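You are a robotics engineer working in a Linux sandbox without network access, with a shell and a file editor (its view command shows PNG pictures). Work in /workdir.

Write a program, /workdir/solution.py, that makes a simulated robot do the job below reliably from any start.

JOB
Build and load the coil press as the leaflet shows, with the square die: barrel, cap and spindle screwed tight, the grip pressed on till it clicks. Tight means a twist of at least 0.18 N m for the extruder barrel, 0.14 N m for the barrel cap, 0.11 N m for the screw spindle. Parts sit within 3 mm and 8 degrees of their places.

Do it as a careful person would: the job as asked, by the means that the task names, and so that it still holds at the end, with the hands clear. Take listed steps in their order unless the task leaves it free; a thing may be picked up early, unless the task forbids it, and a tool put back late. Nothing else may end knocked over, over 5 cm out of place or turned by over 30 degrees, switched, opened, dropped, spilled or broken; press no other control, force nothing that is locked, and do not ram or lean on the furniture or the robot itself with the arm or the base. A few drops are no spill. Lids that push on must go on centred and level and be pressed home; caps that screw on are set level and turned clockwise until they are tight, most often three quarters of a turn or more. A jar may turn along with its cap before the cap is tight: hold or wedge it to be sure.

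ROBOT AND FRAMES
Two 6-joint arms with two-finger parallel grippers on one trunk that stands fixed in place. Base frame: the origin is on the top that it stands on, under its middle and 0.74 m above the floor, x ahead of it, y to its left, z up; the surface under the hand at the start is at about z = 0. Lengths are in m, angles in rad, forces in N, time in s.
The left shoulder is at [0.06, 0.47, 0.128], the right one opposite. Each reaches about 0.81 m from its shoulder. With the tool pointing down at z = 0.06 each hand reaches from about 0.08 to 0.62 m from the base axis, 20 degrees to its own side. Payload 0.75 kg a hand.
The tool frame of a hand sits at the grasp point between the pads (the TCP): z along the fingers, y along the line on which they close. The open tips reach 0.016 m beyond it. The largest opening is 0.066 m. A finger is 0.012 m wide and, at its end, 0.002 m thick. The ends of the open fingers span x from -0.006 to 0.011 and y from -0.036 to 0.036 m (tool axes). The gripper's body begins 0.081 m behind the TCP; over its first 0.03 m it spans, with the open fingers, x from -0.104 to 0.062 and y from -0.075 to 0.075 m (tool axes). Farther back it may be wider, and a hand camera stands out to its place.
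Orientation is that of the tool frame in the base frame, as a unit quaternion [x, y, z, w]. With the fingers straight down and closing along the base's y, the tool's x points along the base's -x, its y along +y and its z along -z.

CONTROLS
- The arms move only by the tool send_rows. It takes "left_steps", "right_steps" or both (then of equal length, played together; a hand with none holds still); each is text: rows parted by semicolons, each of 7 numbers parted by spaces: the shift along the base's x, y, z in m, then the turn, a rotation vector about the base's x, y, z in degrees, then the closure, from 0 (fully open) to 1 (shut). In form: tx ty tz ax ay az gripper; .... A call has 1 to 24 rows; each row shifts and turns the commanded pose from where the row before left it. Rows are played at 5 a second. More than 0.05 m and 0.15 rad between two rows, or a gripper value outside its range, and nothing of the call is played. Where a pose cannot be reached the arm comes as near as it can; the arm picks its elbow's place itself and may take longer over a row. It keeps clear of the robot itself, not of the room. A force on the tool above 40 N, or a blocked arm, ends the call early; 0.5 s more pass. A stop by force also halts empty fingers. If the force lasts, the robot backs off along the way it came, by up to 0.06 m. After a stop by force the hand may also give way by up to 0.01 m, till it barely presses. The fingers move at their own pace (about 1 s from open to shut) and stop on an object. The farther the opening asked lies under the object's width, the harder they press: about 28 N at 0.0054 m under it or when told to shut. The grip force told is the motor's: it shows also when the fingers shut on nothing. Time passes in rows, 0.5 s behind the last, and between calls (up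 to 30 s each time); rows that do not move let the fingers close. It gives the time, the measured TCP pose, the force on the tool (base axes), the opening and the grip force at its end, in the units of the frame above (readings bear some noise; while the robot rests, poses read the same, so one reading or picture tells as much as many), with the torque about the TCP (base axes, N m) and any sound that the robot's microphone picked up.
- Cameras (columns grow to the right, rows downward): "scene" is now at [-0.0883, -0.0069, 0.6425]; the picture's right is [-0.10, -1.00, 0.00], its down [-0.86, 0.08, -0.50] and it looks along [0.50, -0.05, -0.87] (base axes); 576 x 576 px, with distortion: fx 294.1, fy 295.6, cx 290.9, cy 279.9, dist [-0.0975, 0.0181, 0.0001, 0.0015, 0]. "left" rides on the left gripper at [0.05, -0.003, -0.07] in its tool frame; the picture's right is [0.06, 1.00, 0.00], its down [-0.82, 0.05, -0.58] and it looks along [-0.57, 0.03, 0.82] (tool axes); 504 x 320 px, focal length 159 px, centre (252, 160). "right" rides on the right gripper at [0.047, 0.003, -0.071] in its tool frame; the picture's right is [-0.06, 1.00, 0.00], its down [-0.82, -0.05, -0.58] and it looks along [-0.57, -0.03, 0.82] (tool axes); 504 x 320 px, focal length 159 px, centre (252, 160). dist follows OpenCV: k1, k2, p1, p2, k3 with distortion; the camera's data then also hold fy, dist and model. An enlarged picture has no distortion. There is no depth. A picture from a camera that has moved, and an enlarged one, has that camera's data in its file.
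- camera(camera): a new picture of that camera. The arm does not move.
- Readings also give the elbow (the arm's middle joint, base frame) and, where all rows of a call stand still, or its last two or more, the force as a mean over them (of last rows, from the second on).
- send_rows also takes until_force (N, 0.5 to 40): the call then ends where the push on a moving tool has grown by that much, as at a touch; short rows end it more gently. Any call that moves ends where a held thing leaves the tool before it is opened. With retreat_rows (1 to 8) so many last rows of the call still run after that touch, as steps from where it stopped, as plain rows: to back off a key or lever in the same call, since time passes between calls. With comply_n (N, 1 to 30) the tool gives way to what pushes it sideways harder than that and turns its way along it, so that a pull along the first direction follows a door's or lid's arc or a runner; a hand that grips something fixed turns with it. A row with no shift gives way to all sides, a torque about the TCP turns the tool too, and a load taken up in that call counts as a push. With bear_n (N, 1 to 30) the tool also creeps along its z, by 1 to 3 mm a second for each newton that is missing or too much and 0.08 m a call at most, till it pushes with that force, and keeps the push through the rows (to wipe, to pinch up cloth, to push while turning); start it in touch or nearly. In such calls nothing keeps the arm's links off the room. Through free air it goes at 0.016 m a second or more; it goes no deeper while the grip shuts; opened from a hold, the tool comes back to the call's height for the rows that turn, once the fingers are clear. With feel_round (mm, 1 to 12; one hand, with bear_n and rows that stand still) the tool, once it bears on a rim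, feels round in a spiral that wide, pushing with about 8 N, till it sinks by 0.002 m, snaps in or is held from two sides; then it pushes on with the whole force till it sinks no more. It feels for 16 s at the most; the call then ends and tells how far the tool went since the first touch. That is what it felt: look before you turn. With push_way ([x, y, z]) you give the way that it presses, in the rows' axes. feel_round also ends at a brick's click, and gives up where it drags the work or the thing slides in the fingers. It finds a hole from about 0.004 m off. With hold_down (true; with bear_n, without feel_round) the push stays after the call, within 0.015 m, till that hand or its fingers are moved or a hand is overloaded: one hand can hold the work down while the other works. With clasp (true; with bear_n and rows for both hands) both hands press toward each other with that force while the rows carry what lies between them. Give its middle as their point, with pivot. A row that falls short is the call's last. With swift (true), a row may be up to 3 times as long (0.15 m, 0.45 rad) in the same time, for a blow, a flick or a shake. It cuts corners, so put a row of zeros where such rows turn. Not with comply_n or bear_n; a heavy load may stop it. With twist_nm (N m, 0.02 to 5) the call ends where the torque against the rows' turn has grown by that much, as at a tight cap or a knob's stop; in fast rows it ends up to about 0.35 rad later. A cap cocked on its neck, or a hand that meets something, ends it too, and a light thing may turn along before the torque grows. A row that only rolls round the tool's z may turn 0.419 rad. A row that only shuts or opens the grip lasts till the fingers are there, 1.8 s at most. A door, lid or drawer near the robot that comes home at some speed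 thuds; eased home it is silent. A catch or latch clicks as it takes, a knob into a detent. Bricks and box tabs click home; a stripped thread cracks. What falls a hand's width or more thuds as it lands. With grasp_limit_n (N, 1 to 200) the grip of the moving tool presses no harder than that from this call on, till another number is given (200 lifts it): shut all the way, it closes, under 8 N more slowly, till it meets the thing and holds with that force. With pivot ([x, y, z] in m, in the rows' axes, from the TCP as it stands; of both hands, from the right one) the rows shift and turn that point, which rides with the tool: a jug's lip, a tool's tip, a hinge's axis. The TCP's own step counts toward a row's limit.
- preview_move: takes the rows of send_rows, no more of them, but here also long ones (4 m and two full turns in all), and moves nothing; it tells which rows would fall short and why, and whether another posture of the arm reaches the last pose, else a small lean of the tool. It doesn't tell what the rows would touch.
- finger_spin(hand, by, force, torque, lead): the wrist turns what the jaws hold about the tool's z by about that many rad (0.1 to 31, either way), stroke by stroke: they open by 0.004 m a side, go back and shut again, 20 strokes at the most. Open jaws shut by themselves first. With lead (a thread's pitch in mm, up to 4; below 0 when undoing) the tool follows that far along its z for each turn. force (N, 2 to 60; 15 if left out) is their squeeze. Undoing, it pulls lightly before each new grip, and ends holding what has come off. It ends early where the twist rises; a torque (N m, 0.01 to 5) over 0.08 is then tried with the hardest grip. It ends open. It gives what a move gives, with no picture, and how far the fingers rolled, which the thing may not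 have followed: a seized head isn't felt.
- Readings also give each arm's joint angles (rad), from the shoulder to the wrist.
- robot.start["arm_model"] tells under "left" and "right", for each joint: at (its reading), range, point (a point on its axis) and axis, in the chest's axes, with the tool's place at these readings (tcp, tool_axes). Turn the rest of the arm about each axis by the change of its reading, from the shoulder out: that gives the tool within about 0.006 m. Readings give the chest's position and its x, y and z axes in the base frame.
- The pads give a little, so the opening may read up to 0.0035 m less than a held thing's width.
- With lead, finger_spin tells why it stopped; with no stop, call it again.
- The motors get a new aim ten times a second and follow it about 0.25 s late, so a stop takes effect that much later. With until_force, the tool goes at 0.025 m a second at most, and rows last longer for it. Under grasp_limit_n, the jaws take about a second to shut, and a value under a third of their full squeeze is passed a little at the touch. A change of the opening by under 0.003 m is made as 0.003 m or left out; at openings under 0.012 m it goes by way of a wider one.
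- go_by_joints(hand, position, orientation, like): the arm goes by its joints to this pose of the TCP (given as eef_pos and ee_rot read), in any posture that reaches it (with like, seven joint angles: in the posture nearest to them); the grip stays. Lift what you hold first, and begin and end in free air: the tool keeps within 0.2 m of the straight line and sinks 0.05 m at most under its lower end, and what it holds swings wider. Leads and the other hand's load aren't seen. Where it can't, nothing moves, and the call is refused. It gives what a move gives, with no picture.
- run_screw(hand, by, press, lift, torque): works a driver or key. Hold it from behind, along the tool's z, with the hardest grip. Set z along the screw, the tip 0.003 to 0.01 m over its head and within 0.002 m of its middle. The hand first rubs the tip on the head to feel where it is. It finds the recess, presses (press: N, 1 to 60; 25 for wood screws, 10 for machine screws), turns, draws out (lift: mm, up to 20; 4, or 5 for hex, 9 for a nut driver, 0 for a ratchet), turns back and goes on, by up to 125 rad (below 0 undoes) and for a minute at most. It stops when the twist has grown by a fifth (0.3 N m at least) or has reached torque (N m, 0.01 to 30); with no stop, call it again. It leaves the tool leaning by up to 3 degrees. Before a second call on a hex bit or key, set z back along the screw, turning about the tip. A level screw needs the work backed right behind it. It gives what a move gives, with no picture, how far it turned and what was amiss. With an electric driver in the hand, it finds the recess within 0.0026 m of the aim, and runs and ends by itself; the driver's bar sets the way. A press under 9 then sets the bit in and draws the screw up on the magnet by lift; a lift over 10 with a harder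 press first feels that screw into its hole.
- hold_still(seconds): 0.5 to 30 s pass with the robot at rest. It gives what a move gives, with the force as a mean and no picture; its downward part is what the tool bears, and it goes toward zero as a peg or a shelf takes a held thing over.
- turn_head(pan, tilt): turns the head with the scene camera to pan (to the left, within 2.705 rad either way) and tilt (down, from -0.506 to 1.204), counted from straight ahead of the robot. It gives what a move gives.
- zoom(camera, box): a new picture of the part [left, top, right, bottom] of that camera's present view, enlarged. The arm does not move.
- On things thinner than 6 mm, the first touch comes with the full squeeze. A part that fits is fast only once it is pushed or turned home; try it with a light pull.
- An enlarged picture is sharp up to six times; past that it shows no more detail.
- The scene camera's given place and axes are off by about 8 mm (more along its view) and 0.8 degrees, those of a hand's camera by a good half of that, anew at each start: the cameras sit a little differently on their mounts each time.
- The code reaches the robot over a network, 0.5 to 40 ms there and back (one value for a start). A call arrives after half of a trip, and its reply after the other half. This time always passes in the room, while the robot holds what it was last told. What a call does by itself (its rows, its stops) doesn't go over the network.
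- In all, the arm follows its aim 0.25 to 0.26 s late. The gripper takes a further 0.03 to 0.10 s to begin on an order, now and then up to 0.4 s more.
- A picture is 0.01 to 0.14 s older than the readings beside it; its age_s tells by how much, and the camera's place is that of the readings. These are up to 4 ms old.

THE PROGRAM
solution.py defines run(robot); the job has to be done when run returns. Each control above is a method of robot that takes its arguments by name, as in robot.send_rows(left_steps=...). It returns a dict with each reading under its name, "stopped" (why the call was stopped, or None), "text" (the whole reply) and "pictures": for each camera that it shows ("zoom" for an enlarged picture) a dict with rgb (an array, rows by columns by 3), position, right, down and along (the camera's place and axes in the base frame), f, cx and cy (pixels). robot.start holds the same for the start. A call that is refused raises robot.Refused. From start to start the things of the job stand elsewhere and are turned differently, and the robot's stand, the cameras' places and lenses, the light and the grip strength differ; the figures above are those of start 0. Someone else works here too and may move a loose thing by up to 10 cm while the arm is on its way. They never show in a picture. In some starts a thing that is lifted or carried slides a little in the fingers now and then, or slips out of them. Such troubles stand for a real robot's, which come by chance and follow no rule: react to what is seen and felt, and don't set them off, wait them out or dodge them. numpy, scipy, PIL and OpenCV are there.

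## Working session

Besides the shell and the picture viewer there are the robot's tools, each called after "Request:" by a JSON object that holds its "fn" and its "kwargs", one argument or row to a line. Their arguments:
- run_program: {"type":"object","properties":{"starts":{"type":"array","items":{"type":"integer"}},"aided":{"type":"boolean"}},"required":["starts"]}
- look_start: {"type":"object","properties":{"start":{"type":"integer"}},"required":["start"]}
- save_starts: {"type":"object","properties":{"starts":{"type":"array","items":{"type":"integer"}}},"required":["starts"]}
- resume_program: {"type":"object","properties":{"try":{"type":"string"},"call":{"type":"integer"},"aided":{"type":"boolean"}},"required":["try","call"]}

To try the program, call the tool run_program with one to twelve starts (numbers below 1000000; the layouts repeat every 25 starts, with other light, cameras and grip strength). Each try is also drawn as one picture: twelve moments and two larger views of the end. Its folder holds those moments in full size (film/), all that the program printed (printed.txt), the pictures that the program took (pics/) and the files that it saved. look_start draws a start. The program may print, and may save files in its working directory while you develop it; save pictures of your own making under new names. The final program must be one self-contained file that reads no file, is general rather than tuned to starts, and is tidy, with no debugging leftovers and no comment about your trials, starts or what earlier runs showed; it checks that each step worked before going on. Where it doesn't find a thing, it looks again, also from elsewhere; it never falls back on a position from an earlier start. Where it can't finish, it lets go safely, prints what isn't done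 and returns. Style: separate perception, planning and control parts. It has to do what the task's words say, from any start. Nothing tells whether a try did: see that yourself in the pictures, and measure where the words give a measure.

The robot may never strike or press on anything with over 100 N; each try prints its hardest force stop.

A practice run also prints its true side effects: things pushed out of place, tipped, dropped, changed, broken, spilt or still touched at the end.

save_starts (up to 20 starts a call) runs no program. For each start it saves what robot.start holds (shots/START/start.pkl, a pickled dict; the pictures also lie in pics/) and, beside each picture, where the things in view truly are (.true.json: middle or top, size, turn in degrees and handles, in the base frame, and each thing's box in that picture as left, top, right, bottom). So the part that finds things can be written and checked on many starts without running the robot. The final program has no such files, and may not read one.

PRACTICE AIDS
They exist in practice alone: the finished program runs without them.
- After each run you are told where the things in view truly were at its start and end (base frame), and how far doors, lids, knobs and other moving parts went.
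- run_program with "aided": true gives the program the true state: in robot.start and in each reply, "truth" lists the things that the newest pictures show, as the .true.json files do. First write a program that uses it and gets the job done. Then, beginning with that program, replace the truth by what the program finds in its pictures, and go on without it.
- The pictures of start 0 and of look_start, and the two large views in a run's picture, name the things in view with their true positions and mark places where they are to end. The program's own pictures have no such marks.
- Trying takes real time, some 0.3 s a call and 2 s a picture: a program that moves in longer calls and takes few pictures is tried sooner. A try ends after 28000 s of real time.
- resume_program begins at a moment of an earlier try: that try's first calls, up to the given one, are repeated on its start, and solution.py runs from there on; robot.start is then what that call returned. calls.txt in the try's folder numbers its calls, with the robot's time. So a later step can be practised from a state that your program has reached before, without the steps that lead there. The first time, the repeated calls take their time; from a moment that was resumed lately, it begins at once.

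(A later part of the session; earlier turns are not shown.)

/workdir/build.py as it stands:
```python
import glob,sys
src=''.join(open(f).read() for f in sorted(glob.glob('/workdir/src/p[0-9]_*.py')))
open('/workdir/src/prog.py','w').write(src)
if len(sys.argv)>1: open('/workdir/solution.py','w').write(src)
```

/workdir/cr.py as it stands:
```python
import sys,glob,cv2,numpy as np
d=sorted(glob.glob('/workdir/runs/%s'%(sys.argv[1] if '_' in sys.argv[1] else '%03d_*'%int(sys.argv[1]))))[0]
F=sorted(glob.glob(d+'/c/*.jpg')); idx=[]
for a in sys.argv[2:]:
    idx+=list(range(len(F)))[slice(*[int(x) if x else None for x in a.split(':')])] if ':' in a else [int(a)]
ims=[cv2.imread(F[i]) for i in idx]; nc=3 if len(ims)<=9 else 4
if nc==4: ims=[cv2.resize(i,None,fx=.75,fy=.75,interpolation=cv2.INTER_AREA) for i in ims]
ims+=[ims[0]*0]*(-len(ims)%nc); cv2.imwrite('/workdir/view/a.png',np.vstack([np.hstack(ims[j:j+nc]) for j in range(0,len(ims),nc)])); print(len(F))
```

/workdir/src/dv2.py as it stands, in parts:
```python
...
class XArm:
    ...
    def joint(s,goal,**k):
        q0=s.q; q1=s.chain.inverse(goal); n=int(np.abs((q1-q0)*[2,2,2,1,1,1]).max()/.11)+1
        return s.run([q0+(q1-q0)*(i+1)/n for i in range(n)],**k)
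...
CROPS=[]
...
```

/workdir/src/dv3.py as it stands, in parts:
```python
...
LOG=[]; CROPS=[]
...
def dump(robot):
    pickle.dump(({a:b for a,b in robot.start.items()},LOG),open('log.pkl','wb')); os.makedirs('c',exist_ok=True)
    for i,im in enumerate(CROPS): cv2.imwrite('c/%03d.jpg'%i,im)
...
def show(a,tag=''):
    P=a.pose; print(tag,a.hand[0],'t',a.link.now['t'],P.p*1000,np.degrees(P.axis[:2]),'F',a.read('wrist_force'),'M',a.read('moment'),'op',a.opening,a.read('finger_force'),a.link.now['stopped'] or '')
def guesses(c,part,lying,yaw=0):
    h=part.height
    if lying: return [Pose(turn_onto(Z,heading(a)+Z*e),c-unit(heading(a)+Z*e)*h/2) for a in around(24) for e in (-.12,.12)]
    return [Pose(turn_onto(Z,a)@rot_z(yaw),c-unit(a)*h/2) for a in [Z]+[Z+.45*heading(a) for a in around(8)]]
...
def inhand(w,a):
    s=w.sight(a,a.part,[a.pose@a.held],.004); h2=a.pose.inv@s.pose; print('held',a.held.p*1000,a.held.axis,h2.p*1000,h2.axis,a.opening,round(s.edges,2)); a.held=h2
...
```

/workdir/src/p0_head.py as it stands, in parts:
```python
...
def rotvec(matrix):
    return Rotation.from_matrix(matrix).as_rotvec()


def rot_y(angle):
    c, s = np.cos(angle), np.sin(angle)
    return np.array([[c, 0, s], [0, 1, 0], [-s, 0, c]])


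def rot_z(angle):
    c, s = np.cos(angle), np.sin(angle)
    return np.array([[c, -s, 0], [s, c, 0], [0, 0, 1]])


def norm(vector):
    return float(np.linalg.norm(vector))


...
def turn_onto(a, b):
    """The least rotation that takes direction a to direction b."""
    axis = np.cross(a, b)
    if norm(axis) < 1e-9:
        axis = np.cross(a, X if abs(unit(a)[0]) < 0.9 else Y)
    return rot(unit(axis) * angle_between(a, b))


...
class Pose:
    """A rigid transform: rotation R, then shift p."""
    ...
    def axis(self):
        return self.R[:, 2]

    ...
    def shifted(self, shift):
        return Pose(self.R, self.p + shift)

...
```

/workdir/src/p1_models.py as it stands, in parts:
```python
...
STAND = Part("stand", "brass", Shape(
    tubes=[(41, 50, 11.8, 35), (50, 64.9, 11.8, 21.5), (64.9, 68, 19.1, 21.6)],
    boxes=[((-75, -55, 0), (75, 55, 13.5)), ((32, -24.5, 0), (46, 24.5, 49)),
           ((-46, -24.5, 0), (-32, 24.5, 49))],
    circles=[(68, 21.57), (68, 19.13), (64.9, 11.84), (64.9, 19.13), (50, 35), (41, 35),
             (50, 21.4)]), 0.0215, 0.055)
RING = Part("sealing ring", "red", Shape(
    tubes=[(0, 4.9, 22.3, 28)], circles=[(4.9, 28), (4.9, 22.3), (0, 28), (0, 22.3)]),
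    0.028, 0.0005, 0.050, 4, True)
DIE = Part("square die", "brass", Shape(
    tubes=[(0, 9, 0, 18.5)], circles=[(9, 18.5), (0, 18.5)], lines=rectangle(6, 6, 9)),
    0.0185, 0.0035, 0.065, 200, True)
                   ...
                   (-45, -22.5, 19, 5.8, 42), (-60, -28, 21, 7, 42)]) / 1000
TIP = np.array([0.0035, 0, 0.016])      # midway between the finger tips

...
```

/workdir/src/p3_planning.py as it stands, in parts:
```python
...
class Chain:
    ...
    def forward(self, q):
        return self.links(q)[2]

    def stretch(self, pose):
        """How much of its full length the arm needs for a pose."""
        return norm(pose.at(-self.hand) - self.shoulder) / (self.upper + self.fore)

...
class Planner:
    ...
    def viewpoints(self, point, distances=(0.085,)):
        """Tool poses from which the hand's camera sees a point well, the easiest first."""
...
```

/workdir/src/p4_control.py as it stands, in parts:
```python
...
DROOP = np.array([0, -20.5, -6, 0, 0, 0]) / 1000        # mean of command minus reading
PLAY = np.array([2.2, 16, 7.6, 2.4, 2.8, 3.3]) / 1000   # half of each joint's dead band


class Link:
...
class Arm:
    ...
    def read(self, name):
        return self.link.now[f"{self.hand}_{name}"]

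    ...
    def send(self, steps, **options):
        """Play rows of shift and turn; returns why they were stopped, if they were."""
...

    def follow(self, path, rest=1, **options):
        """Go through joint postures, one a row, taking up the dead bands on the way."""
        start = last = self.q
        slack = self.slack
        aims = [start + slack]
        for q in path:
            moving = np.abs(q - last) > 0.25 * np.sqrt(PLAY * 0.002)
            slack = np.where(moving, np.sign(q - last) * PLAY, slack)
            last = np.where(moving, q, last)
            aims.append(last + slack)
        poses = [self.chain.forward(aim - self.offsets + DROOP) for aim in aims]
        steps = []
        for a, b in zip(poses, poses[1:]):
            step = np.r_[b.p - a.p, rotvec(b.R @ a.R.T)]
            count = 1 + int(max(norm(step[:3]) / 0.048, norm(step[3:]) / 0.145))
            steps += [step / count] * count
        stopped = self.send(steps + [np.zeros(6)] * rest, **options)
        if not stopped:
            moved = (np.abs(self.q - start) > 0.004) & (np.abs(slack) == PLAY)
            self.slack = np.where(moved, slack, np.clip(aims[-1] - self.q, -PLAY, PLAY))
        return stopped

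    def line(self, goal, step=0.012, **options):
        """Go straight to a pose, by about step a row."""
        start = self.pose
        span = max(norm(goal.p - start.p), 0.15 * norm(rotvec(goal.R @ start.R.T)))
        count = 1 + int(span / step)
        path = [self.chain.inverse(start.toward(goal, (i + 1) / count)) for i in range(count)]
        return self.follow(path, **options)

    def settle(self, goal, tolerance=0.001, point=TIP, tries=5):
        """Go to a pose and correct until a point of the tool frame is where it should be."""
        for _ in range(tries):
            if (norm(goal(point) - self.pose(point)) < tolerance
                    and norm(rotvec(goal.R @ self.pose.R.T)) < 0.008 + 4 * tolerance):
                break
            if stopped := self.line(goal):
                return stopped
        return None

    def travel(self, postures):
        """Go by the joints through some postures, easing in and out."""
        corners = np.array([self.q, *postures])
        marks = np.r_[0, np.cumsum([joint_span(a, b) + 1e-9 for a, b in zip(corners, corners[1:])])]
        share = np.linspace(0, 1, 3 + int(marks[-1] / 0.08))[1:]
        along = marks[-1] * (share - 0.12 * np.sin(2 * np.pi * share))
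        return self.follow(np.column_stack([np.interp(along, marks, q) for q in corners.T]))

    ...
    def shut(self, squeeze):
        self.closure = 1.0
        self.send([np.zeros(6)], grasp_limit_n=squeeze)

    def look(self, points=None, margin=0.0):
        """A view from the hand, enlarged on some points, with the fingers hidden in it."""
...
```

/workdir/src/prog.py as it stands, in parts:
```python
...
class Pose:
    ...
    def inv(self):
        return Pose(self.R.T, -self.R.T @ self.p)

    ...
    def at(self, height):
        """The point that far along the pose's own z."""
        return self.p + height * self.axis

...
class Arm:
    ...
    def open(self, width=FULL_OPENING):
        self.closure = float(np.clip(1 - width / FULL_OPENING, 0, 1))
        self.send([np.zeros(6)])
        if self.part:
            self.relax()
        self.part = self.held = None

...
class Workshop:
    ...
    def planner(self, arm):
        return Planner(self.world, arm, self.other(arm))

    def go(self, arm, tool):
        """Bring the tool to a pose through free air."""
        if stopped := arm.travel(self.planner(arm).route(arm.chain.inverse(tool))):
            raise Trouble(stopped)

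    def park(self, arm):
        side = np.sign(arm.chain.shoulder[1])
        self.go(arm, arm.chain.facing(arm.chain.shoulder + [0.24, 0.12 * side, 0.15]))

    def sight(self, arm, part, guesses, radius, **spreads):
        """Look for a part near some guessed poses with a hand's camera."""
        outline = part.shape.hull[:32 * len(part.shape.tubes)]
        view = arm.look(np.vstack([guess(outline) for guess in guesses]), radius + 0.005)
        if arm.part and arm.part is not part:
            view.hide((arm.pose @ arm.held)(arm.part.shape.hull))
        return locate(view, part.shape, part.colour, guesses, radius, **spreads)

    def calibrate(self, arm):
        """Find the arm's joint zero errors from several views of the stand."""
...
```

View /workdir/start0/pics/000_scene.png

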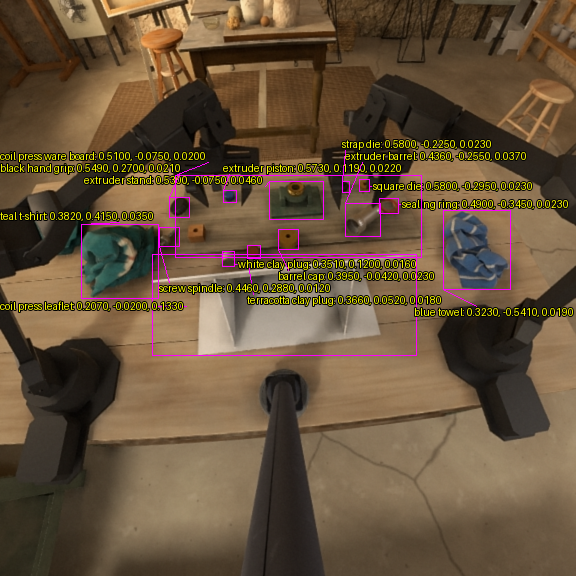

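```bash
cd /workdir
ls runs/014_start8; head -5 runs/014_start8/calls.txt | cut -c1-200; tail -2 runs/014_start8/calls.txt | cut -c1-200; python -c "
import pickle; s,l=pickle.load(open('runs/014_start8/log.pkl','rb')); print(len(l)); print(s['arm_model']['right']['range']); print(l[5][2]['text'])"; cat tab.py; python tab.py | cut -c1-250
```

```text
c
calls.txt
film
film.png
log.pkl
pics
printed.txt
solution.py
1 5.7 s send_rows
2 9.4 s send_rows
3 13.6 s send_rows
4 14.3 s send_rows
5 14.3 s zoom
62 91.4 s send_rows
63 91.4 s zoom
63
[[-3.05433, 3.05433], [-1.81514, 1.22173], [0.0, 0.0], [0.03491, 3.10669], [-3.05433, 3.05433], [-1.8326, 2.19911], [-3.05433, 3.05433]]
t: 16.4
left_eef_pos: [0.2054, 0.2404, 0.0533]
left_ee_rot: [0.421, 0.906, -0.045, -0.021]
left_wrist_force: [1.1, -3.0, 7.5]
left_moment: [0.35, 0.2, -0.03]
left_opening: 0.066
left_finger_force: 0.0
left_joint angles: [0.934, -0.098, 0.0, 2.313, 0.126, 0.923, -0.012]
left_elbow: [0.078, 0.4461, 0.4321]
right_eef_pos: [0.2895, -0.5894, 0.2782]
right_ee_rot: [0.212, 0.977, -0.001, -0.018]
right_wrist_force: [7.6, -2.6, 2.2]
right_moment: [-0.11, -0.13, -0.04]
right_opening: 0.066
right_finger_force: 0.3
right_joint angles: [-0.469, -0.297, 0.0, 1.716, -0.012, 1.759, -0.045]
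right_elbow: [0.0332, -0.4561, 0.4321]
left joints allow a turn about the tool's z of: [2.967, -2.967]
chest position: [-0.0001, -0.0001, 0.128]
chest axes: [[1.0, 0.0, 0.0], [0.0, 1.0, 0.0], [0.0, 0.0, 1.0]]
head pan, tilt: [0.11, 1.162]
import json,glob,collections
T=collections.defaultdict(dict)
for s in range(28):
    for c in ['scene','left','right']:
        try: d=json.load(open(f'shots/{s}/pics/000_{c}.true.json'))
        except Exception as e: continue
        for t in d['things']: T[t['name']][s]=t
for n,v in T.items():
    print(n, next(iter(v.values())).get('size'))
    for s,t in sorted(v.items()):
        print('   ',s,t['centre'],t.get('yaw'),t.get('tilt'), t.get('size') if t.get('size')!=next(iter(v.values())).get('size') else '')
extruder stand [0.15, 0.11, 0.068]
    0 [0.53, -0.075, 0.046] 90.0 0 
    1 [0.53, -0.075, 0.046] 90.0 0 
    2 [0.53, -0.075, 0.046] 90.0 0 
    3 [0.531, -0.074, 0.046] 88.0 0 
    4 [0.547, -0.071, 0.046] 91.0 0 
    5 [0.535, -0.034, 0.046] -88.0 0 
    6 [0.549, -0.059, 0.046] 88.0 0 
    7 [0.53, -0.075, 0.046] 90.0 0 
    8 [0.17, -0.025, 0.046] -90.0 0 
    9 [0.53, -0.075, 0.046] 90.0 0 
    10 [0.479, -0.107, 0.046] 155.0 0 
    11 [0.53, -0.087, 0.046] -75.0 0 
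    12 [0.553, -0.066, 0.046] -95.0 0 
    13 [0.15, -0.051, 0.046] -111.0 0 
    14 [0.548, -0.069, 0.046] 91.0 0 
    15 [0.601, 0.149, 0.045] -8.0 1 
    16 [0.53, -0.075, 0.046] 90.0 0 
    17 [0.458, -0.138, 0.046] 168.0 0 
    18 [0.55, -0.075, 0.046] 96.0 0 
    19 [0.519, -0.052, 0.046] -28.0 0 
    20 [0.53, -0.075, 0.046] 90.0 0 
    21 [0.53, -0.075, 0.046] 90.0 0 
    22 [0.53, -0.075, 0.046] 90.0 0 
    23 [0.514, -0.097, 0.046] -80.0 0 
    24 [0.53, -0.075, 0.046] 90.0 0 
    25 [0.53, -0.075, 0.046] 90.0 0 
    26 [0.53, -0.075, 0.046] 90.0 0 
    27 [0.53, -0.075, 0.046] 90.0 0 
sealing ring [0.056, 0.056, 0.005]
    0 [0.49, -0.345, 0.023] 90.0 0 
    1 [0.49, -0.345, 0.023] 90.0 0 
    2 [0.49, -0.345, 0.023] 90.0 0 
    3 [0.482, -0.342, 0.023] 88.0 0 
    4 [0.512, -0.342, 0.023] 91.0 0 
    5 [0.49, -0.345, 0.023] 90.0 0 
    6 [0.497, -0.327, 0.023] 88.0 0 
    7 [0.49, -0.345, 0.023] 90.0 0 
    8 [0.21, 0.245, 0.023] -90.0 0 
    9 [0.49, -0.345, 0.023] 90.0 0 
    10 [0.49, -0.345, 0.023] 90.0 0 
    11 [0.49, -0.345, 0.023] 90.0 0 
    12 [0.49, -0.345, 0.023] 90.0 0 
    13 [0.21, 0.245, 0.023] -90.0 0 
    14 [0.511, -0.34, 0.023] 91.0 0 
    15 [0.485, -0.344, 0.023] 89.0 0 
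    16 [0.49, -0.345, 0.023] 90.0 0 
    17 [0.49, -0.345, 0.023] 90.0 0 
    18 [0.539, -0.348, 0.023] 96.0 0 
    19 [0.49, -0.345, 0.023] 90.0 0 
    20 [0.49, -0.345, 0.023] 90.0 0 
    21 [0.49, -0.345, 0.023] 90.0 0 
    22 [0.49, -0.345, 0.023] 90.0 0 
    23 [0.489, -0.344, 0.023] 91.0 0 
    24 [0.49, -0.345, 0.023] 90.0 0 
    25 [0.49, -0.345, 0.023] 90.0 0 
    26 [0.49, -0.345, 0.023] 90.0 0 
    27 [0.49, -0.345, 0.023] 90.0 0 
square die [0.037, 0.037, 0.009]
    0 [0.58, -0.295, 0.023] 90.0 0 
    1 [0.58, -0.295, 0.023] 90.0 0 
    2 [0.58, -0.295, 0.023] 90.0 0 
    3 [0.574, -0.295, 0.023] 88.0 0 
    4 [0.601, -0.29, 0.023] 91.0 0 
    5 [0.58, -0.295, 0.023] 90.0 0 
    6 [0.589, -0.281, 0.023] 88.0 0 
    7 [0.58, -0.295, 0.023] 90.0 0 
    8 [0.12, 0.195, 0.023] -90.0 0 
    9 [0.58, -0.295, 0.023] 90.0 0 
    10 [0.58, -0.295, 0.023] 90.0 0 
    11 [0.58, -0.295, 0.023] 90.0 0 
    12 [0.58, -0.295, 0.023] 90.0 0 
    13 [0.12, 0.195, 0.023] -90.0 0 
    14 [0.6, -0.289, 0.023] 91.0 0 
    15 [0.576, -0.295, 0.023] 89.0 0 
    16 [0.58, -0.295, 0.023] 90.0 0 
    17 [0.58, -0.295, 0.023] 90.0 0 
    18 [0.623, -0.289, 0.023] 96.0 0 
    19 [0.58, -0.295, 0.023] 90.0 0 
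    20 [0.58, -0.295, 0.023] 90.0 0 
    21 [0.58, -0.295, 0.023] 90.0 0 
    22 [0.58, -0.295, 0.023] 90.0 0 
    23 [0.578, -0.293, 0.023] 91.0 0 
    24 [0.58, -0.295, 0.023] 90.0 0 
    25 [0.58, -0.295, 0.023] 90.0 0 
    26 [0.58, -0.295, 0.023] 90.0 0 
    27 [0.58, -0.295, 0.023] 90.0 0 
terracotta clay plug [0.032, 0.032, 0.024]
    0 [0.366, 0.052, 0.018] -136.0 32 
    1 [0.393, -0.024, 0.024] 55.0 0 
    2 [0.674, 0.051, 0.012] 25.0 0 
    3 [0.598, 0.073, 0.024] -154.0 0 
    4 [0.435, -0.033, 0.024] 168.0 0 
    5 [0.477, 0.115, 0.024] -91.0 0 
    6 [0.41, 0.117, 0.024] -86.0 0 
    7 [0.556, 0.078, 0.024] -17.0 0 
    8 [0.236, -0.213, 0.024] 29.0 0 
    9 [0.366, 0.079, 0.018] -86.0 32 
    10 [0.675, 0.029, 0.012] -36.0 0 
    11 [0.382, -0.143, 0.024] -175.0 0 
    12 [0.428, -0.029, 0.024] -89.0 0 
    13 [0.295, 0.002, 0.024] 165.0 0 
    14 [0.432, -0.081, 0.024] 103.0 0 
    15 [0.352, 0.06, 0.016] 85.0 90 
    16 [0.419, 0.005, 0.024] -152.0 0 
    17 [0.413, 0.012, 0.024] 33.0 0 
    18 [0.621, 0.066, 0.024] 7.0 0 
    19 [0.356, -0.119, 0.016] -87.0 90 
    20 [0.559, 0.051, 0.024] -113.0 0 
    21 [0.474, 0.118, 0.024] -108.0 0 
    22 [0.429, -0.044, 0.024] 34.0 0 
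    23 [0.415, -0.12, 0.024] 91.0 0 
    24 [0.394, -0.023, 0.024] 3.0 0 
    25 [0.366, 0.052, 0.018] -136.0 32 
    26 [0.393, -0.024, 0.024] 55.0 0 
    27 [0.674, 0.051, 0.012] 25.0 0 
white clay plug [0.032, 0.032, 0.024]
    0 [0.351, 0.12, 0.016] 93.0 90 
    1 [0.508, 0.122, 0.024] -124.0 0 
    2 [0.403, -0.118, 0.024] 106.0 0 
    3 [0.43, 0.003, 0.024] 11.0 0 
    4 [0.61, 0.038, 0.024] 93.0 0 
    5 [0.418, 0.052, 0.024] -167.0 0 
    6 [0.381, 0.053, 0.016] 87.0 90 
    7 [0.356, 0.141, 0.016] 88.0 90 
    8 [0.13, -0.137, 0.024] 170.0 0 
    9 [0.353, -0.031, 0.016] -88.0 90 
    10 [0.417, 0.027, 0.024] 37.0 0 
    11 [0.398, -0.04, 0.024] 90.0 0 
    12 [0.381, -0.001, 0.024] -92.0 0 
    13 [0.31, -0.113, 0.024] 72.0 0 
    14 [0.608, 0.137, 0.024] 83.0 0 
    15 [0.639, 0.034, 0.024] 112.0 0 
    16 [0.389, 0.146, 0.024] 22.0 0 
    17 [0.405, 0.127, 0.024] -30.0 0 
    18 [0.407, -0.037, 0.024] 112.0 0 
    19 [0.638, 0.161, 0.024] 137.0 0 
    20 [0.402, 0.13, 0.024] -138.0 0 
    21 [0.411, 0.13, 0.024] 74.0 0 
    22 [0.357, 0.149, 0.016] 91.0 90 
    23 [0.528, 0.143, 0.024] -21.0 0 
    24 [0.665, 0.101, 0.016] 88.0 90 
    25 [0.351, 0.119, 0.016] 93.0 90 
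    26 [0.508, 0.122, 0.024] -124.0 0 
    27 [0.403, -0.118, 0.024] 106.0 0 
extruder piston [0.032, 0.032, 0.02]
    0 [0.573, 0.119, 0.022] -99.0 0 
    1 [0.399, 0.106, 0.022] 153.0 0 
    2 [0.609, 0.042, 0.022] -149.0 0 
    3 [0.424, 0.062, 0.022] 95.0 0 
    4 [0.538, 0.117, 0.022] -100.0 0 
    5 [0.577, 0.155, 0.022] 178.0 0 
    6 [0.638, 0.101, 0.022] 121.0 0 
    7 [0.626, 0.072, 0.022] 125.0 0 
    8 [0.034, -0.185, 0.01] 180.0 0 
    9 [0.529, 0.118, 0.022] 167.0 0 
    10 [0.503, 0.048, 0.022] -107.0 0 
    11 [0.467, 0.14, 0.022] 71.0 0 
    12 [0.554, 0.083, 0.022] 142.0 0 
    13 [0.149, -0.203, 0.022] 116.0 0 
    14 [0.385, 0.133, 0.016] 15.0 34 
    15 [0.438, 0.0, 0.022] 28.0 0 
    16 [0.486, 0.157, 0.022] 19.0 0 
    17 [0.664, 0.041, 0.01] 132.0 0 
    18 [0.523, 0.138, 0.022] -25.0 0 
    19 [0.355, -0.046, 0.016] -88.0 90 
    20 [0.397, 0.034, 0.022] -43.0 0 
    21 [0.368, 0.045, 0.016] 107.0 32 
    22 [0.602, 0.169, 0.022] -12.0 0 
    23 [0.606, 0.112, 0.022] -178.0 0 
    24 [0.653, 0.158, 0.016] -167.0 31 
    25 [0.573, 0.119, 0.022] -99.0 0 
    26 [0.399, 0.106, 0.022] 153.0 0 
    27 [0.609, 0.042, 0.022] -149.0 0 
extruder barrel [0.054, 0.054, 0.095]
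    0 [0.436, -0.255, 0.037] -52.0 95 
    1 [0.399, -0.265, 0.036] -172.0 97 
    2 [0.389, -0.328, 0.035] 101.0 99 
    3 [0.374, -0.285, 0.033] 148.0 82 
    4 [0.368, -0.244, 0.025] -171.0 95 
    5 [0.395, -0.325, 0.036] 139.0 97 
    6 [0.444, -0.225, 0.037] 72.0 95 
    7 [0.409, -0.317, 0.037] -41.0 95 
    8 [0.022, 0.281, 0.029] 123.0 86 
    9 [0.406, -0.397, 0.036] -83.0 97 
    10 [0.652, -0.33, 0.032] 6.0 84 
    11 [0.415, -0.238, 0.037] 154.0 95 
    12 [0.5, -0.445, 0.031] -87.0 85 
    13 [0.209, 0.125, 0.037] -134.0 95 
    14 [0.41, -0.244, 0.032] 65.0 90 
    15 [0.403, -0.245, 0.037] -139.0 95 
    16 [0.413, -0.293, 0.037] -29.0 95 
    17 [0.388, -0.332, 0.032] 78.0 90 
    18 [0.447, -0.297, 0.037] 125.0 95 
    19 [0.403, -0.254, 0.037] 98.0 95 
    20 [0.439, -0.275, 0.037] 178.0 95 
    21 [0.415, -0.223, 0.037] 24.0 95 
    22 [0.393, -0.267, 0.033] 81.0 90 
    23 [0.49, -0.231, 0.037] 72.0 95 
    24 [0.373, -0.282, 0.032] -168.0 104 
    25 [0.436, -0.255, 0.037] -52.0 95 
    26 [0.399, -0.265, 0.036] -172.0 97 
    27 [0.388, -0.328, 0.035] 101.0 99 
barrel cap [0.053, 0.053, 0.022]
    0 [0.395, -0.042, 0.023] 157.0 0 
    1 [0.667, 0.171, 0.011] 81.0 0 
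    2 [0.481, 0.144, 0.023] 107.0 0 
    3 [0.499, 0.068, 0.023] 78.0 0 
    4 [0.415, 0.087, 0.023] 151.0 0 
    5 [0.651, 0.135, 0.02] 180.0 21 
    6 [0.53, 0.118, 0.023] -16.0 0 
    7 [0.385, -0.129, 0.023] -101.0 0 
    8 [0.33, -0.169, 0.02] 162.0 22 
    9 [0.669, 0.166, 0.011] 14.0 0 
    10 [0.408, 0.11, 0.023] 134.0 0 
    11 [0.637, 0.146, 0.023] -128.0 0 
    12 [0.475, 0.068, 0.023] -42.0 0 
    13 [0.03, -0.27, 0.011] 174.0 0 
    14 [0.682, 0.097, 0.011] -104.0 0 
    15 [0.439, 0.123, 0.023] 2.0 0 
    16 [0.495, 0.064, 0.023] 24.0 0 
    17 [0.474, 0.154, 0.023] 17.0 0 
    18 [0.408, 0.116, 0.023] -68.0 0 
    19 [0.418, 0.129, 0.023] -62.0 0 
    20 [0.681, 0.115, 0.011] -163.0 0 
    21 [0.605, 0.103, 0.023] -82.0 0 
    22 [0.43, 0.054, 0.023] -115.0 0 
    23 [0.408, 0.031, 0.023] 94.0 0 
    24 [0.411, 0.054, 0.023] 67.0 0 
    25 [0.395, -0.042, 0.023] 157.0 0 
    26 [0.667, 0.171, 0.011] 81.0 0 
    27 [0.481, 0.144, 0.023] 107.0 0 
screw spindle [0.028, 0.028, 0.078]
    0 [0.446, 0.288, 0.012] 10.0 81 
    1 [0.618, 0.256, 0.021] 129.0 70 
    2 [0.521, 0.29, 0.018] 60.0 70 
    3 [0.59, 0.272, 0.017] 106.0 97 
    4 [0.341, 0.164, 0.012] -111.0 81 
    5 [0.356, 0.158, 0.012] -133.0 81 
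    6 [0.533, 0.296, 0.016] 112.0 96 
    7 [0.488, 0.232, 0.024] -70.0 81 
    8 [0.297, -0.283, 0.024] -8.0 81 
    9 [0.481, 0.269, 0.017] 105.0 98 
    10 [0.33, 0.238, 0.012] 159.0 81 
    11 [0.519, 0.258, 0.021] 53.0 69 
    12 [0.36, 0.3, 0.012] 92.0 81 
    13 [0.361, -0.302, 0.012] -21.0 81 
    14 [0.449, 0.255, 0.024] -93.0 81 
    15 [0.407, 0.18, 0.024] -118.0 81 
    16 [0.488, 0.209, 0.024] 133.0 81 
    17 [0.475, 0.235, 0.024] -27.0 81 
    18 [0.527, 0.238, 0.024] 2.0 81 
    19 [0.661, 0.323, 0.012] 7.0 81 
    20 [0.516, 0.287, 0.012] 53.0 81 
    21 [0.457, 0.301, 0.012] 44.0 83 
    22 [0.474, 0.324, 0.012] -71.0 81 
    23 [0.512, 0.251, 0.024] 131.0 81 
    24 [0.408, 0.182, 0.024] 19.0 81 
    25 [0.446, 0.288, 0.012] 10.0 81 
    26 [0.618, 0.256, 0.021] 129.0 70 
    27 [0.522, 0.29, 0.018] 60.0 70 
black hand grip [0.056, 0.056, 0.02]
    0 [0.549, 0.27, 0.021] 152.0 25 
    1 [0.49, 0.22, 0.022] -23.0 0 
    2 [0.628, 0.271, 0.02] -41.0 24 
    3 [0.529, 0.195, 0.022] -36.0 0 
    4 [0.594, 0.261, 0.022] 106.0 0 
    5 [0.385, 0.237, 0.022] 5.0 0 
    6 [0.601, 0.228, 0.022] -64.0 0 
    7 [0.423, 0.272, 0.02] -89.0 23 
    8 [0.194, -0.317, 0.022] -40.0 0 
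    9 [0.591, 0.23, 0.022] 100.0 0 
    10 [0.583, 0.225, 0.022] -102.0 0 
    11 [0.578, 0.281, 0.018] -175.0 17 
    12 [0.539, 0.176, 0.022] -65.0 0 
    13 [0.185, -0.291, 0.022] 80.0 0 
    14 [0.542, 0.208, 0.022] 130.0 0 
    15 [0.572, 0.278, 0.018] 115.0 19 
    16 [0.651, 0.189, 0.019] -112.0 20 
    17 [0.622, 0.198, 0.022] -170.0 0 
    18 [0.461, 0.262, 0.021] -5.0 25 
    19 [0.517, 0.236, 0.022] -170.0 0 
    20 [0.586, 0.262, 0.022] 142.0 0 
    21 [0.541, 0.185, 0.022] -97.0 0 
    22 [0.669, 0.201, 0.01] -178.0 0 
    23 [0.603, 0.276, 0.02] -169.0 22 
    24 [0.563, 0.222, 0.022] -84.0 0 
    25 [0.549, 0.269, 0.021] 152.0 25 
    26 [0.49, 0.22, 0.022] -23.0 0 
    27 [0.628, 0.271, 0.02] -41.0 24 
coil press leaflet [0.42, 0.193, 0.265]
    0 [0.207, -0.02, 0.133] 91.0 0 
    1 [0.213, -0.087, 0.133] 90.0 0 
    2 [0.244, -0.032, 0.133] 93.0 0 
    3 [0.231, -0.064, 0.133] 88.0 0 
    4 [0.233, -0.094, 0.133] 91.0 0 
    5 [0.23, -0.075, 0.133] 90.0 0 
    6 [0.23, -0.022, 0.133] 80.0 0 
    7 [0.207, -0.082, 0.133] 90.0 0 
    8 [0.493, 0.004, 0.133] -88.0 0 
    9 [0.223, -0.061, 0.133] 89.0 0 
    10 [0.206, -0.119, 0.133] 102.0 0 
    11 [0.241, -0.05, 0.133] 92.0 0 
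    12 [0.24, -0.025, 0.133] 91.0 0 
    13 [0.484, 0.014, 0.133] -87.0 0 
    14 [0.217, -0.03, 0.133] 96.0 0 
    15 [0.223, -0.082, 0.133] 88.0 0 
    16 [0.221, -0.064, 0.133] 89.0 0 
    17 [0.245, -0.033, 0.133] 89.0 0 
    18 [0.232, 0.031, 0.133] 88.0 0 
    19 [0.205, -0.061, 0.133] 99.0 0 
    20 [0.206, 0.016, 0.133] 90.0 0 
    21 [0.211, -0.032, 0.133] 93.0 0 
    22 [0.225, -0.063, 0.133] 91.0 0 
    23 [0.204, -0.052, 0.133] 77.0 0 
    24 [0.214, 0.012, 0.133] 85.0 0 
    25 [0.207, -0.02, 0.133] 91.0 0 
    26 [0.213, -0.087, 0.133] 90.0 0 
coil press ware board [0.68, 0.26, 0.04]
    0 [0.51, -0.075, 0.02] 90.0 0 
    1 [0.51, -0.075, 0.02] 90.0 0 
    2 [0.51, -0.075, 0.02] 90.0 0 
    3 [0.511, -0.073, 0.02] 88.0 0 
    4 [0.527, -0.072, 0.02] 91.0 0 
    5 [0.51, -0.075, 0.02] 90.0 0 
    6 [0.529, -0.058, 0.02] 88.0 0 
    7 [0.51, -0.075, 0.02] 90.0 0 
    8 [0.19, -0.025, 0.02] -90.0 0 
    9 [0.51, -0.075, 0.02] 90.0 0 
    10 [0.51, -0.075, 0.02] 90.0 0 
    11 [0.51, -0.075, 0.02] 90.0 0 
    12 [0.51, -0.075, 0.02] 90.0 0 
    13 [0.19, -0.025, 0.02] -90.0 0 
    14 [0.528, -0.069, 0.02] 91.0 0 
    15 [0.509, -0.074, 0.02] 89.0 0 
    16 [0.51, -0.075, 0.02] 90.0 0 
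    17 [0.51, -0.075, 0.02] 90.0 0 
    18 [0.53, -0.078, 0.02] 96.0 0 
    19 [0.51, -0.075, 0.02] 90.0 0 
    20 [0.51, -0.075, 0.02] 90.0 0 
    21 [0.51, -0.075, 0.02] 90.0 0 
    22 [0.51, -0.075, 0.02] 90.0 0 
    23 [0.504, -0.074, 0.02] 91.0 0 
    24 [0.51, -0.075, 0.02] 90.0 0 
    25 [0.51, -0.075, 0.02] 90.0 0 
    26 [0.51, -0.075, 0.02] 90.0 0 
strap die [0.037, 0.036, 0.009]
    0 [0.58, -0.225, 0.023] 90.0 0 
    1 [0.58, -0.225, 0.023] 90.0 0 
    2 [0.58, -0.225, 0.023] 90.0 0 
    3 [0.576, -0.225, 0.023] 88.0 0 
    4 [0.599, -0.22, 0.023] 91.0 0 
    5 [0.58, -0.225, 0.023] 90.0 0 
    6 [0.592, -0.211, 0.023] 88.0 0 
    7 [0.58, -0.225, 0.023] 90.0 0 
    8 [0.12, 0.125, 0.023] -90.0 0 
    9 [0.58, -0.225, 0.023] 90.0 0 
    10 [0.58, -0.225, 0.023] 90.0 0 
    11 [0.58, -0.225, 0.023] 90.0 0 
    12 [0.58, -0.225, 0.023] 90.0 0 
    13 [0.12, 0.125, 0.023] -90.0 0 
    14 [0.6, -0.219, 0.023] 91.0 0 
    15 [0.577, -0.225, 0.023] 89.0 0 
    16 [0.58, -0.225, 0.023] 90.0 0 
    17 [0.58, -0.225, 0.023] 90.0 0 
    19 [0.58, -0.225, 0.023] 90.0 0 
    20 [0.58, -0.225, 0.023] 90.0 0 
    21 [0.58, -0.225, 0.023] 90.0 0 
    22 [0.58, -0.225, 0.023] 90.0 0 
    23 [0.577, -0.223, 0.023] 91.0 0 
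    24 [0.58, -0.225, 0.023] 90.0 0 
    25 [0.58, -0.225, 0.023] 90.0 0 
    26 [0.58, -0.225, 0.023] 90.0 0 
    27 [0.58, -0.225, 0.023] 90.0 0 
teal t-shirt None
    0 [0.382, 0.415, 0.035] None None 
    1 [0.382, 0.415, 0.035] None None 
    2 [0.382, 0.415, 0.035] None None 
    3 [0.382, 0.415, 0.035] None None 
    4 [0.382, 0.415, 0.035] None None 
    5 [0.382, 0.415, 0.035] None None 
    6 [0.382, 0.415, 0.035] None None 
    7 [0.382, 0.415, 0.035] None None 
    8 [0.318, -0.515, 0.035] None None 
    9 [0.382, 0.415, 0.035] None None 
    10 [0.382, 0.415, 0.035] None None 
    11 [0.382, 0.415, 0.035] None None 
    12 [0.382, 0.415, 0.035] None None 
    13 [0.318, -0.515, 0.035] None None 
    14 [0.382, 0.415, 0.035] None None 
    15 [0.382, 0.415, 0.035] None None 
    16 [0.382, 0.415, 0.035] None None 
    17 [0.382, 0.415, 0.035] None None 
    18 [0.382, 0.415, 0.035] None None 
    19 [0.382, 0.415, 0.035] None None 
    21 [0.382, 0.415, 0.035] None None 
    22 [0.382, 0.415, 0.035] None None 
    23 [0.382, 0.415, 0.035] None None 
    24 [0.382, 0.415, 0.035] None None 
    25 [0.382, 0.415, 0.035] None None 
    26 [0.382, 0.415, 0.035] None None 
    27 [0.382, 0.415, 0.035] None None 
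round die [0.037, 0.037, 0.009]
    0 [0.58, -0.365, 0.023] 90.0 0 
    1 [0.58, -0.365, 0.023] 90.0 0 
    3 [0.571, -0.365, 0.023] 88.0 0 
    4 [0.602, -0.36, 0.023] 91.0 0 
    6 [0.586, -0.351, 0.023] 88.0 0 
    7 [0.58, -0.365, 0.023] 90.0 0 
    8 [0.12, 0.265, 0.023] -90.0 0 
    9 [0.58, -0.365, 0.023] 90.0 0 
    10 [0.58, -0.365, 0.023] 90.0 0 
    11 [0.58, -0.365, 0.023] 90.0 0 
    12 [0.58, -0.365, 0.023] 90.0 0 
    13 [0.12, 0.265, 0.023] -90.0 0 
    14 [0.601, -0.359, 0.023] 91.0 0 
    15 [0.575, -0.365, 0.023] 89.0 0 
    16 [0.58, -0.365, 0.023] 90.0 0 
    17 [0.58, -0.365, 0.023] 90.0 0 
    20 [0.58, -0.365, 0.023] 90.0 0 
    21 [0.58, -0.365, 0.023] 90.0 0 
    25 [0.58, -0.365, 0.023] 90.0 0 
    27 [0.58, -0.365, 0.023] 90.0 0 
blue towel None
    0 [0.323, -0.541, 0.019] None None 
    1 [0.322, -0.541, 0.019] None None 
    3 [0.322, -0.541, 0.019] None None 
    4 [0.322, -0.541, 0.019] None None 
    5 [0.322, -0.541, 0.019] None None 
    6 [0.322, -0.541, 0.019] None None 
    7 [0.322, -0.541, 0.019] None None 
    8 [0.377, 0.441, 0.019] None None 
    9 [0.323, -0.541, 0.019] None None 
    10 [0.323, -0.541, 0.019] None None 
    11 [0.323, -0.541, 0.019] None None 
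    12 [0.322, -0.541, 0.019] None None 
    13 [0.377, 0.441, 0.019] None None 
    14 [0.322, -0.541, 0.019] None None 
    16 [0.322, -0.541, 0.019] None None 
    17 [0.322, -0.541, 0.019] None None 
    18 [0.323, -0.541, 0.019] None None 
    21 [0.323, -0.541, 0.019] None None 
    22 [0.322, -0.541, 0.019] None None 
    24 [0.322, -0.541, 0.019] None None 
    25 [0.322, -0.541, 0.019] None None 
    27 [0.322, -0.541, 0.019] None None 
folded teal t-shirt [0.215, 0.244, 0.021]
    2 [0.537, 0.663, 0.01] 89.0 0 
    19 [0.537, 0.663, 0.01] 89.0 0 
    20 [0.537, 0.663, 0.01] 89.0 0 
    23 [0.537, 0.663, 0.01] 89.0 0 
    26 [0.537, 0.663, 0.01] 89.0 0 
    27 [0.537, 0.663, 0.01] 89.0 0 
```

```bash
cd /workdir && python cr.py 14 0:6
```

```text
14
```

View /workdir/view/a.png

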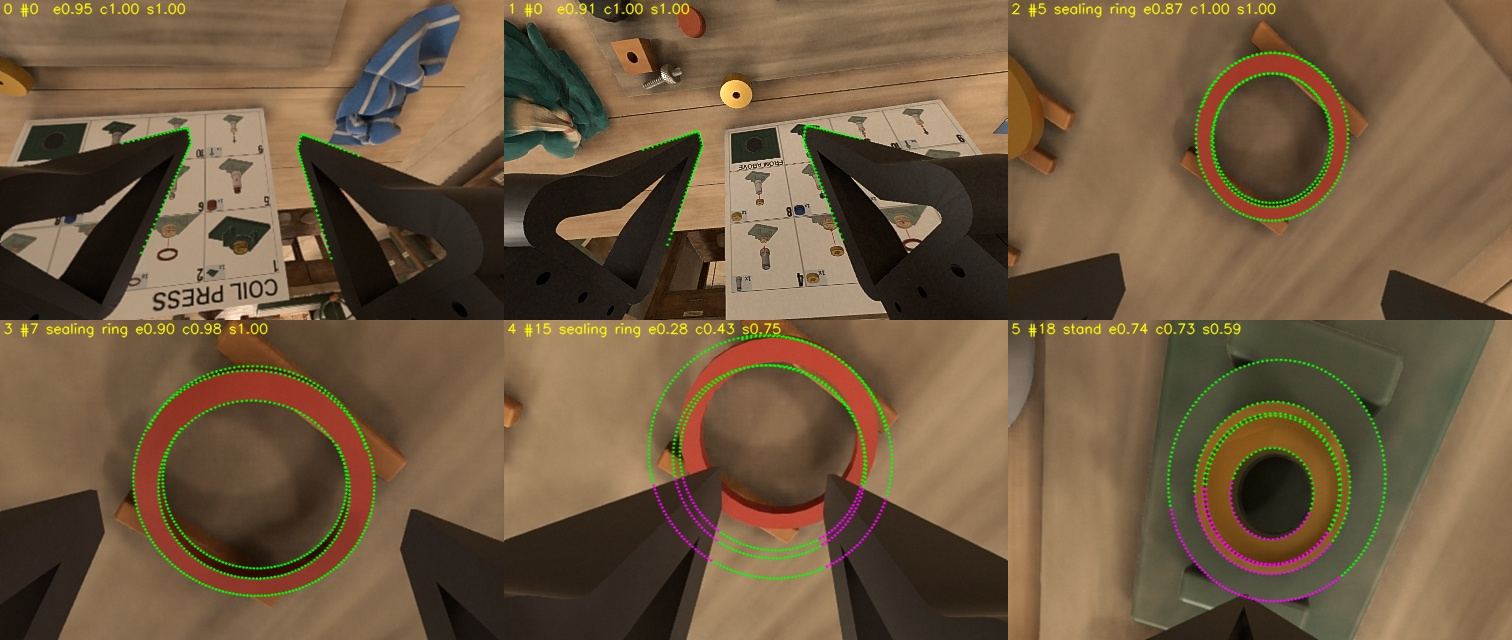

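```bash
cd /workdir && python - <<'E'
import re
p='src/p3_planning.py'; s=open(p).read()
s=s.replace('''    def stretch(self, pose):
        """How much''','''    def jacobian(self, q, point):
        """How a point of the tool frame shifts, and the tool turns, with each joint."""
        tool = self.forward(q)
        moved = [self.forward(q + nudge) for nudge in 1e-5 * np.eye(6)]
        return np.array([np.r_[pose(point) - tool(point), rotvec(pose.R @ tool.R.T)]
                         for pose in moved]).T / 1e-5

    def stretch(self, pose):
        """How much''')
open(p,'w').write(s)
p='src/p1_models.py'; s=open(p).read()
s=s.replace('''TIP = np.array([0.0035, 0, 0.016])      # midway between the finger tips''','''PINCH = np.array([0.0036, 0, 0.012])    # midway between the pads''')
open(p,'w').write(s)
p='src/p4_control.py'; s=open(p).read()
s=s.replace('''# half of each joint's dead band
''','''# half of each joint's dead band
STIFFNESS = np.array([43, 265, 227, 78, 37, 10.4])      # N m per rad
''')
a=s.index('    def follow('); b=s.index('    def line(')
s=s[:a]+'''    def follow(self, path, force=None, rest=1, **options):
        """Go through joint postures, one a row, taking up the dead bands on the way.

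        With a force, the tool is taken to be in touch, and bears on the work that hard.
        """
        start = last = self.q
        aims, slack = [start + self.slack], np.clip(self.slack, -PLAY, PLAY)
        for q in path:
            moving = np.abs(q - last) > 0.25 * np.sqrt(PLAY * 0.002)
            slack = np.where(moving, np.sign(q - last) * PLAY, slack)
            last = np.where(moving, q, last)
            bend = 0 if force is None else force @ self.chain.jacobian(q, PINCH)[:3] / STIFFNESS
            aims.append(last + slack + bend)
        poses = [self.chain.forward(aim - self.offsets + DROOP) for aim in aims]
        steps = []
        for a, b in zip(poses, poses[1:]):
            step = np.r_[b.p - a.p, rotvec(b.R @ a.R.T)]
            count = 1 + int(max(norm(step[:3]) / 0.048, norm(step[3:]) / 0.145))
            steps += [step / count] * count
        stopped = self.send(steps + [np.zeros(6)] * rest, **options)
        if not stopped:
            self.slack = aims[-1] - self.q
        if not stopped and force is None:
            moved = (np.abs(self.q - start) > 0.004) & (np.abs(slack) == PLAY)
            self.slack = np.where(moved, slack, np.clip(self.slack, -PLAY, PLAY))
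        return stopped

'''+s[b:]
a=s.index('    def settle('); b=s.index('    def travel(')
s=s[:a]+'''    def settle(self, goal, point=PINCH, aside=0.0005, height=0.0015, tilt=0.02):
        """Correct until a point of the tool frame is in its place within these tolerances.

        Joints that would have to cross their dead band first are spared where others will do.
        """
        weights = 1 / np.array([aside, aside, height, tilt, tilt, tilt])
        for _ in range(6):
            pose = self.pose
            miss = weights * np.r_[goal(point) - pose(point), rotvec(goal.R @ pose.R.T)]
            slopes = weights[:, None] * self.chain.jacobian(self.q, point)

            def correction(free):
                step = np.linalg.lstsq(slopes * free, miss, rcond=1e-6)[0] * free
                doubt = 0.12 * np.abs(np.sign(step) * PLAY - self.slack) + 0.03 * PLAY
                return norm(np.r_[slopes @ step - miss, (slopes * doubt * free).ravel()]), step

            _, step = min(map(correction, product((0, 1), repeat=6)), key=lambda c: c[0])
            if norm(miss) < 1 or not step.any() or self.follow([self.q + step]):
                break

'''+s[b:]
open(p,'w').write(s)
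E
cat > src/dv4.py <<'E'
"""Mechanics experiments with a leaning tool."""
from dv3 import *
import dv3, copyreg
ALL={p.name:p for m in (prog,dv3) for p in vars(m).values() if isinstance(p,Part)}
def getpart(n): return ALL[n]
copyreg.pickle(Part,lambda p:(getpart,(p.name,)))
def save(w,tag):
    r=w.link.robot; w.link.robot=None; n=getattr(w,'base',0)+len(LOG); w.calls=n
    pickle.dump(w,open('/workdir/exp/ck_%s.pkl'%tag,'wb')); w.link.robot=r; print('checkpoint',tag,'call',n)
def load(robot,tag):
    w=pickle.load(open('/workdir/exp/ck_%s.pkl'%tag,'rb')); w.link.robot=robot; w.base=w.calls; return w
def gpose(part,pose,lean,az,hold=None):
    h=(part.hold if hold is None else hold)+.005*abs(np.sin(lean))+.004*np.cos(lean)
    return pose@Pose(rot_z(az)@rot_y(np.pi-lean),h*Z)@Pose(p=-PINCH)
def azim(a,p): d=p-a.chain.shoulder; return np.arctan2(d[1],d[0])
def off(a,G,pt=PINCH,tag='off'): print(tag,(a.pose(pt)-G(pt))*1000,np.degrees(rotvec(a.pose.R@G.R.T)),'n',len(LOG))
def snap(a,pts,m=.01):
    v=a.look(pts,m); im=cv2.copyMakeBorder(v.rgb[:,:,::-1].copy(),0,0,0,0,0); cv2.putText(im,'%d #%d'%(len(CROPS),len(LOG)),(3,13),0,0.45,(0,255,255),1,cv2.LINE_AA); CROPS.append(im)
def find(w,a,part,lying=False):
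    p=w.world.places[part]; c=p.at(part.height/2); w.go(a,w.planner(a).viewpoints(c,(.085,.13))[0]); a.open()
    s=w.sight(a,part,guesses(c,part,lying,p.yaw),.025); w.world.places[part]=s.pose; print(part.name,s.pose.p*1000,s.pose.axis,round(s.edges,2)); return s.pose
def grab(w,a,part,G,sq=None,lift=.04):
    p=w.world.places[part]; U=G.shifted(-G.axis*.04); w.go(a,U); a.line(G.shifted(-G.axis*.006)); a.line(G); a.settle(G,height=.0008); off(a,G)
    a.shut(sq or part.squeeze); show(a,'shut'); a.held=a.pose.inv@p; a.part=part; del w.world.places[part]
    a.line(a.pose.shifted(Z*lift)); show(a,'up'); inhand(w,a)
def over(a,S,z,az):
    """Tool pose that holds the part upright with its foot z over the stand's foot, heading az."""
    R=turn_onto(a.held.axis,Z); R=rot_z(az-np.arctan2(R[1,2],R[0,2]))@R
    return Pose(R,S.at(z)-R@a.held.p)
def look_at(w,a,target=STAND):
    S=w.world.places[STAND]; Pp=w.world.places[target]; s=w.sight(a,target,[Pp],.008,tilt_sd=.005); top=target.height
    S2=Pose(S.R,s.pose.at(top)-Z*((Pp.p-S.p)[2]+top)); print('peek',(S2.p-S.p)*1000,round(s.edges,2)); return S2
def put(w,a,S,rim,to,az,push=3):
    G=over(a,S,rim+.003,az); w.go(a,G.shifted(Z*.025)); inhand(w,a); G=over(a,S,rim+.003,az); a.line(G,.006); a.settle(G,a.held.p,.0003); off(a,G,a.held.p)
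    G=over(a,S,to,az); a.line(G,.002,force=0*Z); off(a,G,a.held.p,'down'); show(a); a.line(G,force=-push*Z); off(a,G,a.held.p,'push'); show(a); return G
def letgo(w,a,S):
    part=a.part; p=a.pose@a.held; a.open(min(a.opening+.014,.066)); a.line(a.pose.shifted(Z*.03-.01*a.pose.axis)); a.open()
    s=w.sight(a,part,[Pose(p.R,S.at(part.seat)),p],.006); r=S.inv@s.pose; print('rel',r.p*1000,r.axis,np.degrees(r.yaw).round(1),round(s.edges,2)); w.world.places[part]=s.pose
E
sed -i 's/TIP/PINCH/g' src/dv3.py
cat > solution.py <<'E'
import sys; sys.path.insert(0,'/workdir/src')
from dv4 import *
def run(robot):
    try:
        w=start(robot); A,a=w.arms
        w.park(A); w.calibrate(a); save(w,'cal0')
        p=find(w,a,RING); p=Pose(p=p.at(.005)-.005*Z)
        grab(w,a,RING,gpose(RING,p,.55,0,-.002)); snap(a,np.array([a.pose(PINCH)]),.04)
        S=w.world.places[STAND]; az=azim(a,S.p)
        put(w,a,S,.068,.053,az,2); letgo(w,a,S); save(w,'ring0')
        p=find(w,a,DIE); p=Pose(rot_z(p.yaw),p.at(.009)-.009*Z)
        grab(w,a,DIE,gpose(DIE,p,.55,.4-p.yaw,.0035))
        put(w,a,S,.068,.065,.4,4); letgo(w,a,S); save(w,'die0')
    finally: dump(robot)
E
python build.py
```

```text
(no output)
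```

Request:
{"fn": "run_program", "kwargs": {
  "starts": [0]
}}

```text
start 0: the program crashed; ended at 0 s after 0 calls; force stops 0; side effects: none; picture: runs/015_start0/film.png
truly, at the start (base frame, m): extruder stand middle [0.53, -0.075, 0.046], turned 90.0 degrees; sealing ring middle [0.49, -0.345, 0.023], turned 90.0 degrees; square die middle [0.58, -0.295, 0.023], turned 90.0 degrees; terracotta clay plug middle [0.366, 0.052, 0.018], turned -136.0 degrees; white clay plug middle [0.351, 0.12, 0.016], turned 93.0 degrees; extruder piston middle [0.573, 0.119, 0.022], turned -99.0 degrees; extruder barrel middle [0.436, -0.255, 0.037], turned -52.0 degrees; barrel cap middle [0.395, -0.042, 0.023], turned 157.0 degrees; screw spindle middle [0.446, 0.288, 0.012], turned 10.0 degrees; black hand grip middle [0.549, 0.27, 0.021], turned 152.0 degrees; coil press leaflet middle [0.207, -0.02, 0.133], turned 91.0 degrees; coil press ware board middle [0.51, -0.075, 0.02], turned 90.0 degrees; strap die middle [0.58, -0.225, 0.023], turned 90.0 degrees; teal t-shirt middle [0.382, 0.415, 0.035], its own corners (two of the hem, then the upper outer ends) [[0.462, 0.409, 0.002], [0.383, 0.389, 0.001], [0.364, 0.513, 0.001], [0.442, 0.342, 0.003]], the middle of its top edge [0.289, 0.467, 0.002], 18% lying open; round die middle [0.58, -0.365, 0.023], turned 90.0 degrees; blue towel middle [0.323, -0.541, 0.019], its own corners [[0.266, -0.623, 0.001], [0.216, -0.476, 0.002], [0.312, -0.466, 0.029], [0.437, -0.581, 0.001]], 25% lying open
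truly, at the end (base frame, m): extruder stand middle [0.53, -0.075, 0.046], turned 90.0 degrees; sealing ring middle [0.49, -0.345, 0.023], turned 90.0 degrees; square die middle [0.58, -0.295, 0.023], turned 90.0 degrees; terracotta clay plug middle [0.366, 0.052, 0.018], turned -136.0 degrees; white clay plug middle [0.351, 0.12, 0.016], turned 93.0 degrees; extruder piston middle [0.573, 0.119, 0.022], turned -99.0 degrees; extruder barrel middle [0.436, -0.255, 0.037], turned -52.0 degrees; barrel cap middle [0.395, -0.042, 0.023], turned 157.0 degrees; screw spindle middle [0.446, 0.288, 0.012], turned 10.0 degrees; black hand grip middle [0.549, 0.27, 0.021], turned 152.0 degrees; coil press leaflet middle [0.207, -0.02, 0.133], turned 91.0 degrees; coil press ware board middle [0.51, -0.075, 0.02], turned 90.0 degrees; strap die middle [0.58, -0.225, 0.023], turned 90.0 degrees; teal t-shirt middle [0.382, 0.415, 0.035], its own corners (two of the hem, then the upper outer ends) [[0.462, 0.409, 0.002], [0.383, 0.389, 0.001], [0.364, 0.513, 0.001], [0.442, 0.342, 0.003]], the middle of its top edge [0.289, 0.467, 0.002], 18% lying open; round die middle [0.58, -0.365, 0.023], turned 90.0 degrees; blue towel middle [0.323, -0.541, 0.019], its own corners [[0.266, -0.623, 0.001], [0.216, -0.476, 0.002], [0.312, -0.466, 0.029], [0.437, -0.581, 0.001]], 25% lying open
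Traceback (most recent call last):
  File "solution.py", line 5, in run
    w=start(robot); A,a=w.arms
  File "/workdir/src/dv3.py", line 32, in start
    from_truth(w,truth(robot.start)); return w
                 ~~~~~^^^^^^^^^^^^^
  File "/workdir/src/dv2.py", line 59, in truth
    t=r['truth']; t=t['things'] if isinstance(t,dict) else t
      ~^^^^^^^^^
KeyError: 'truth'
```

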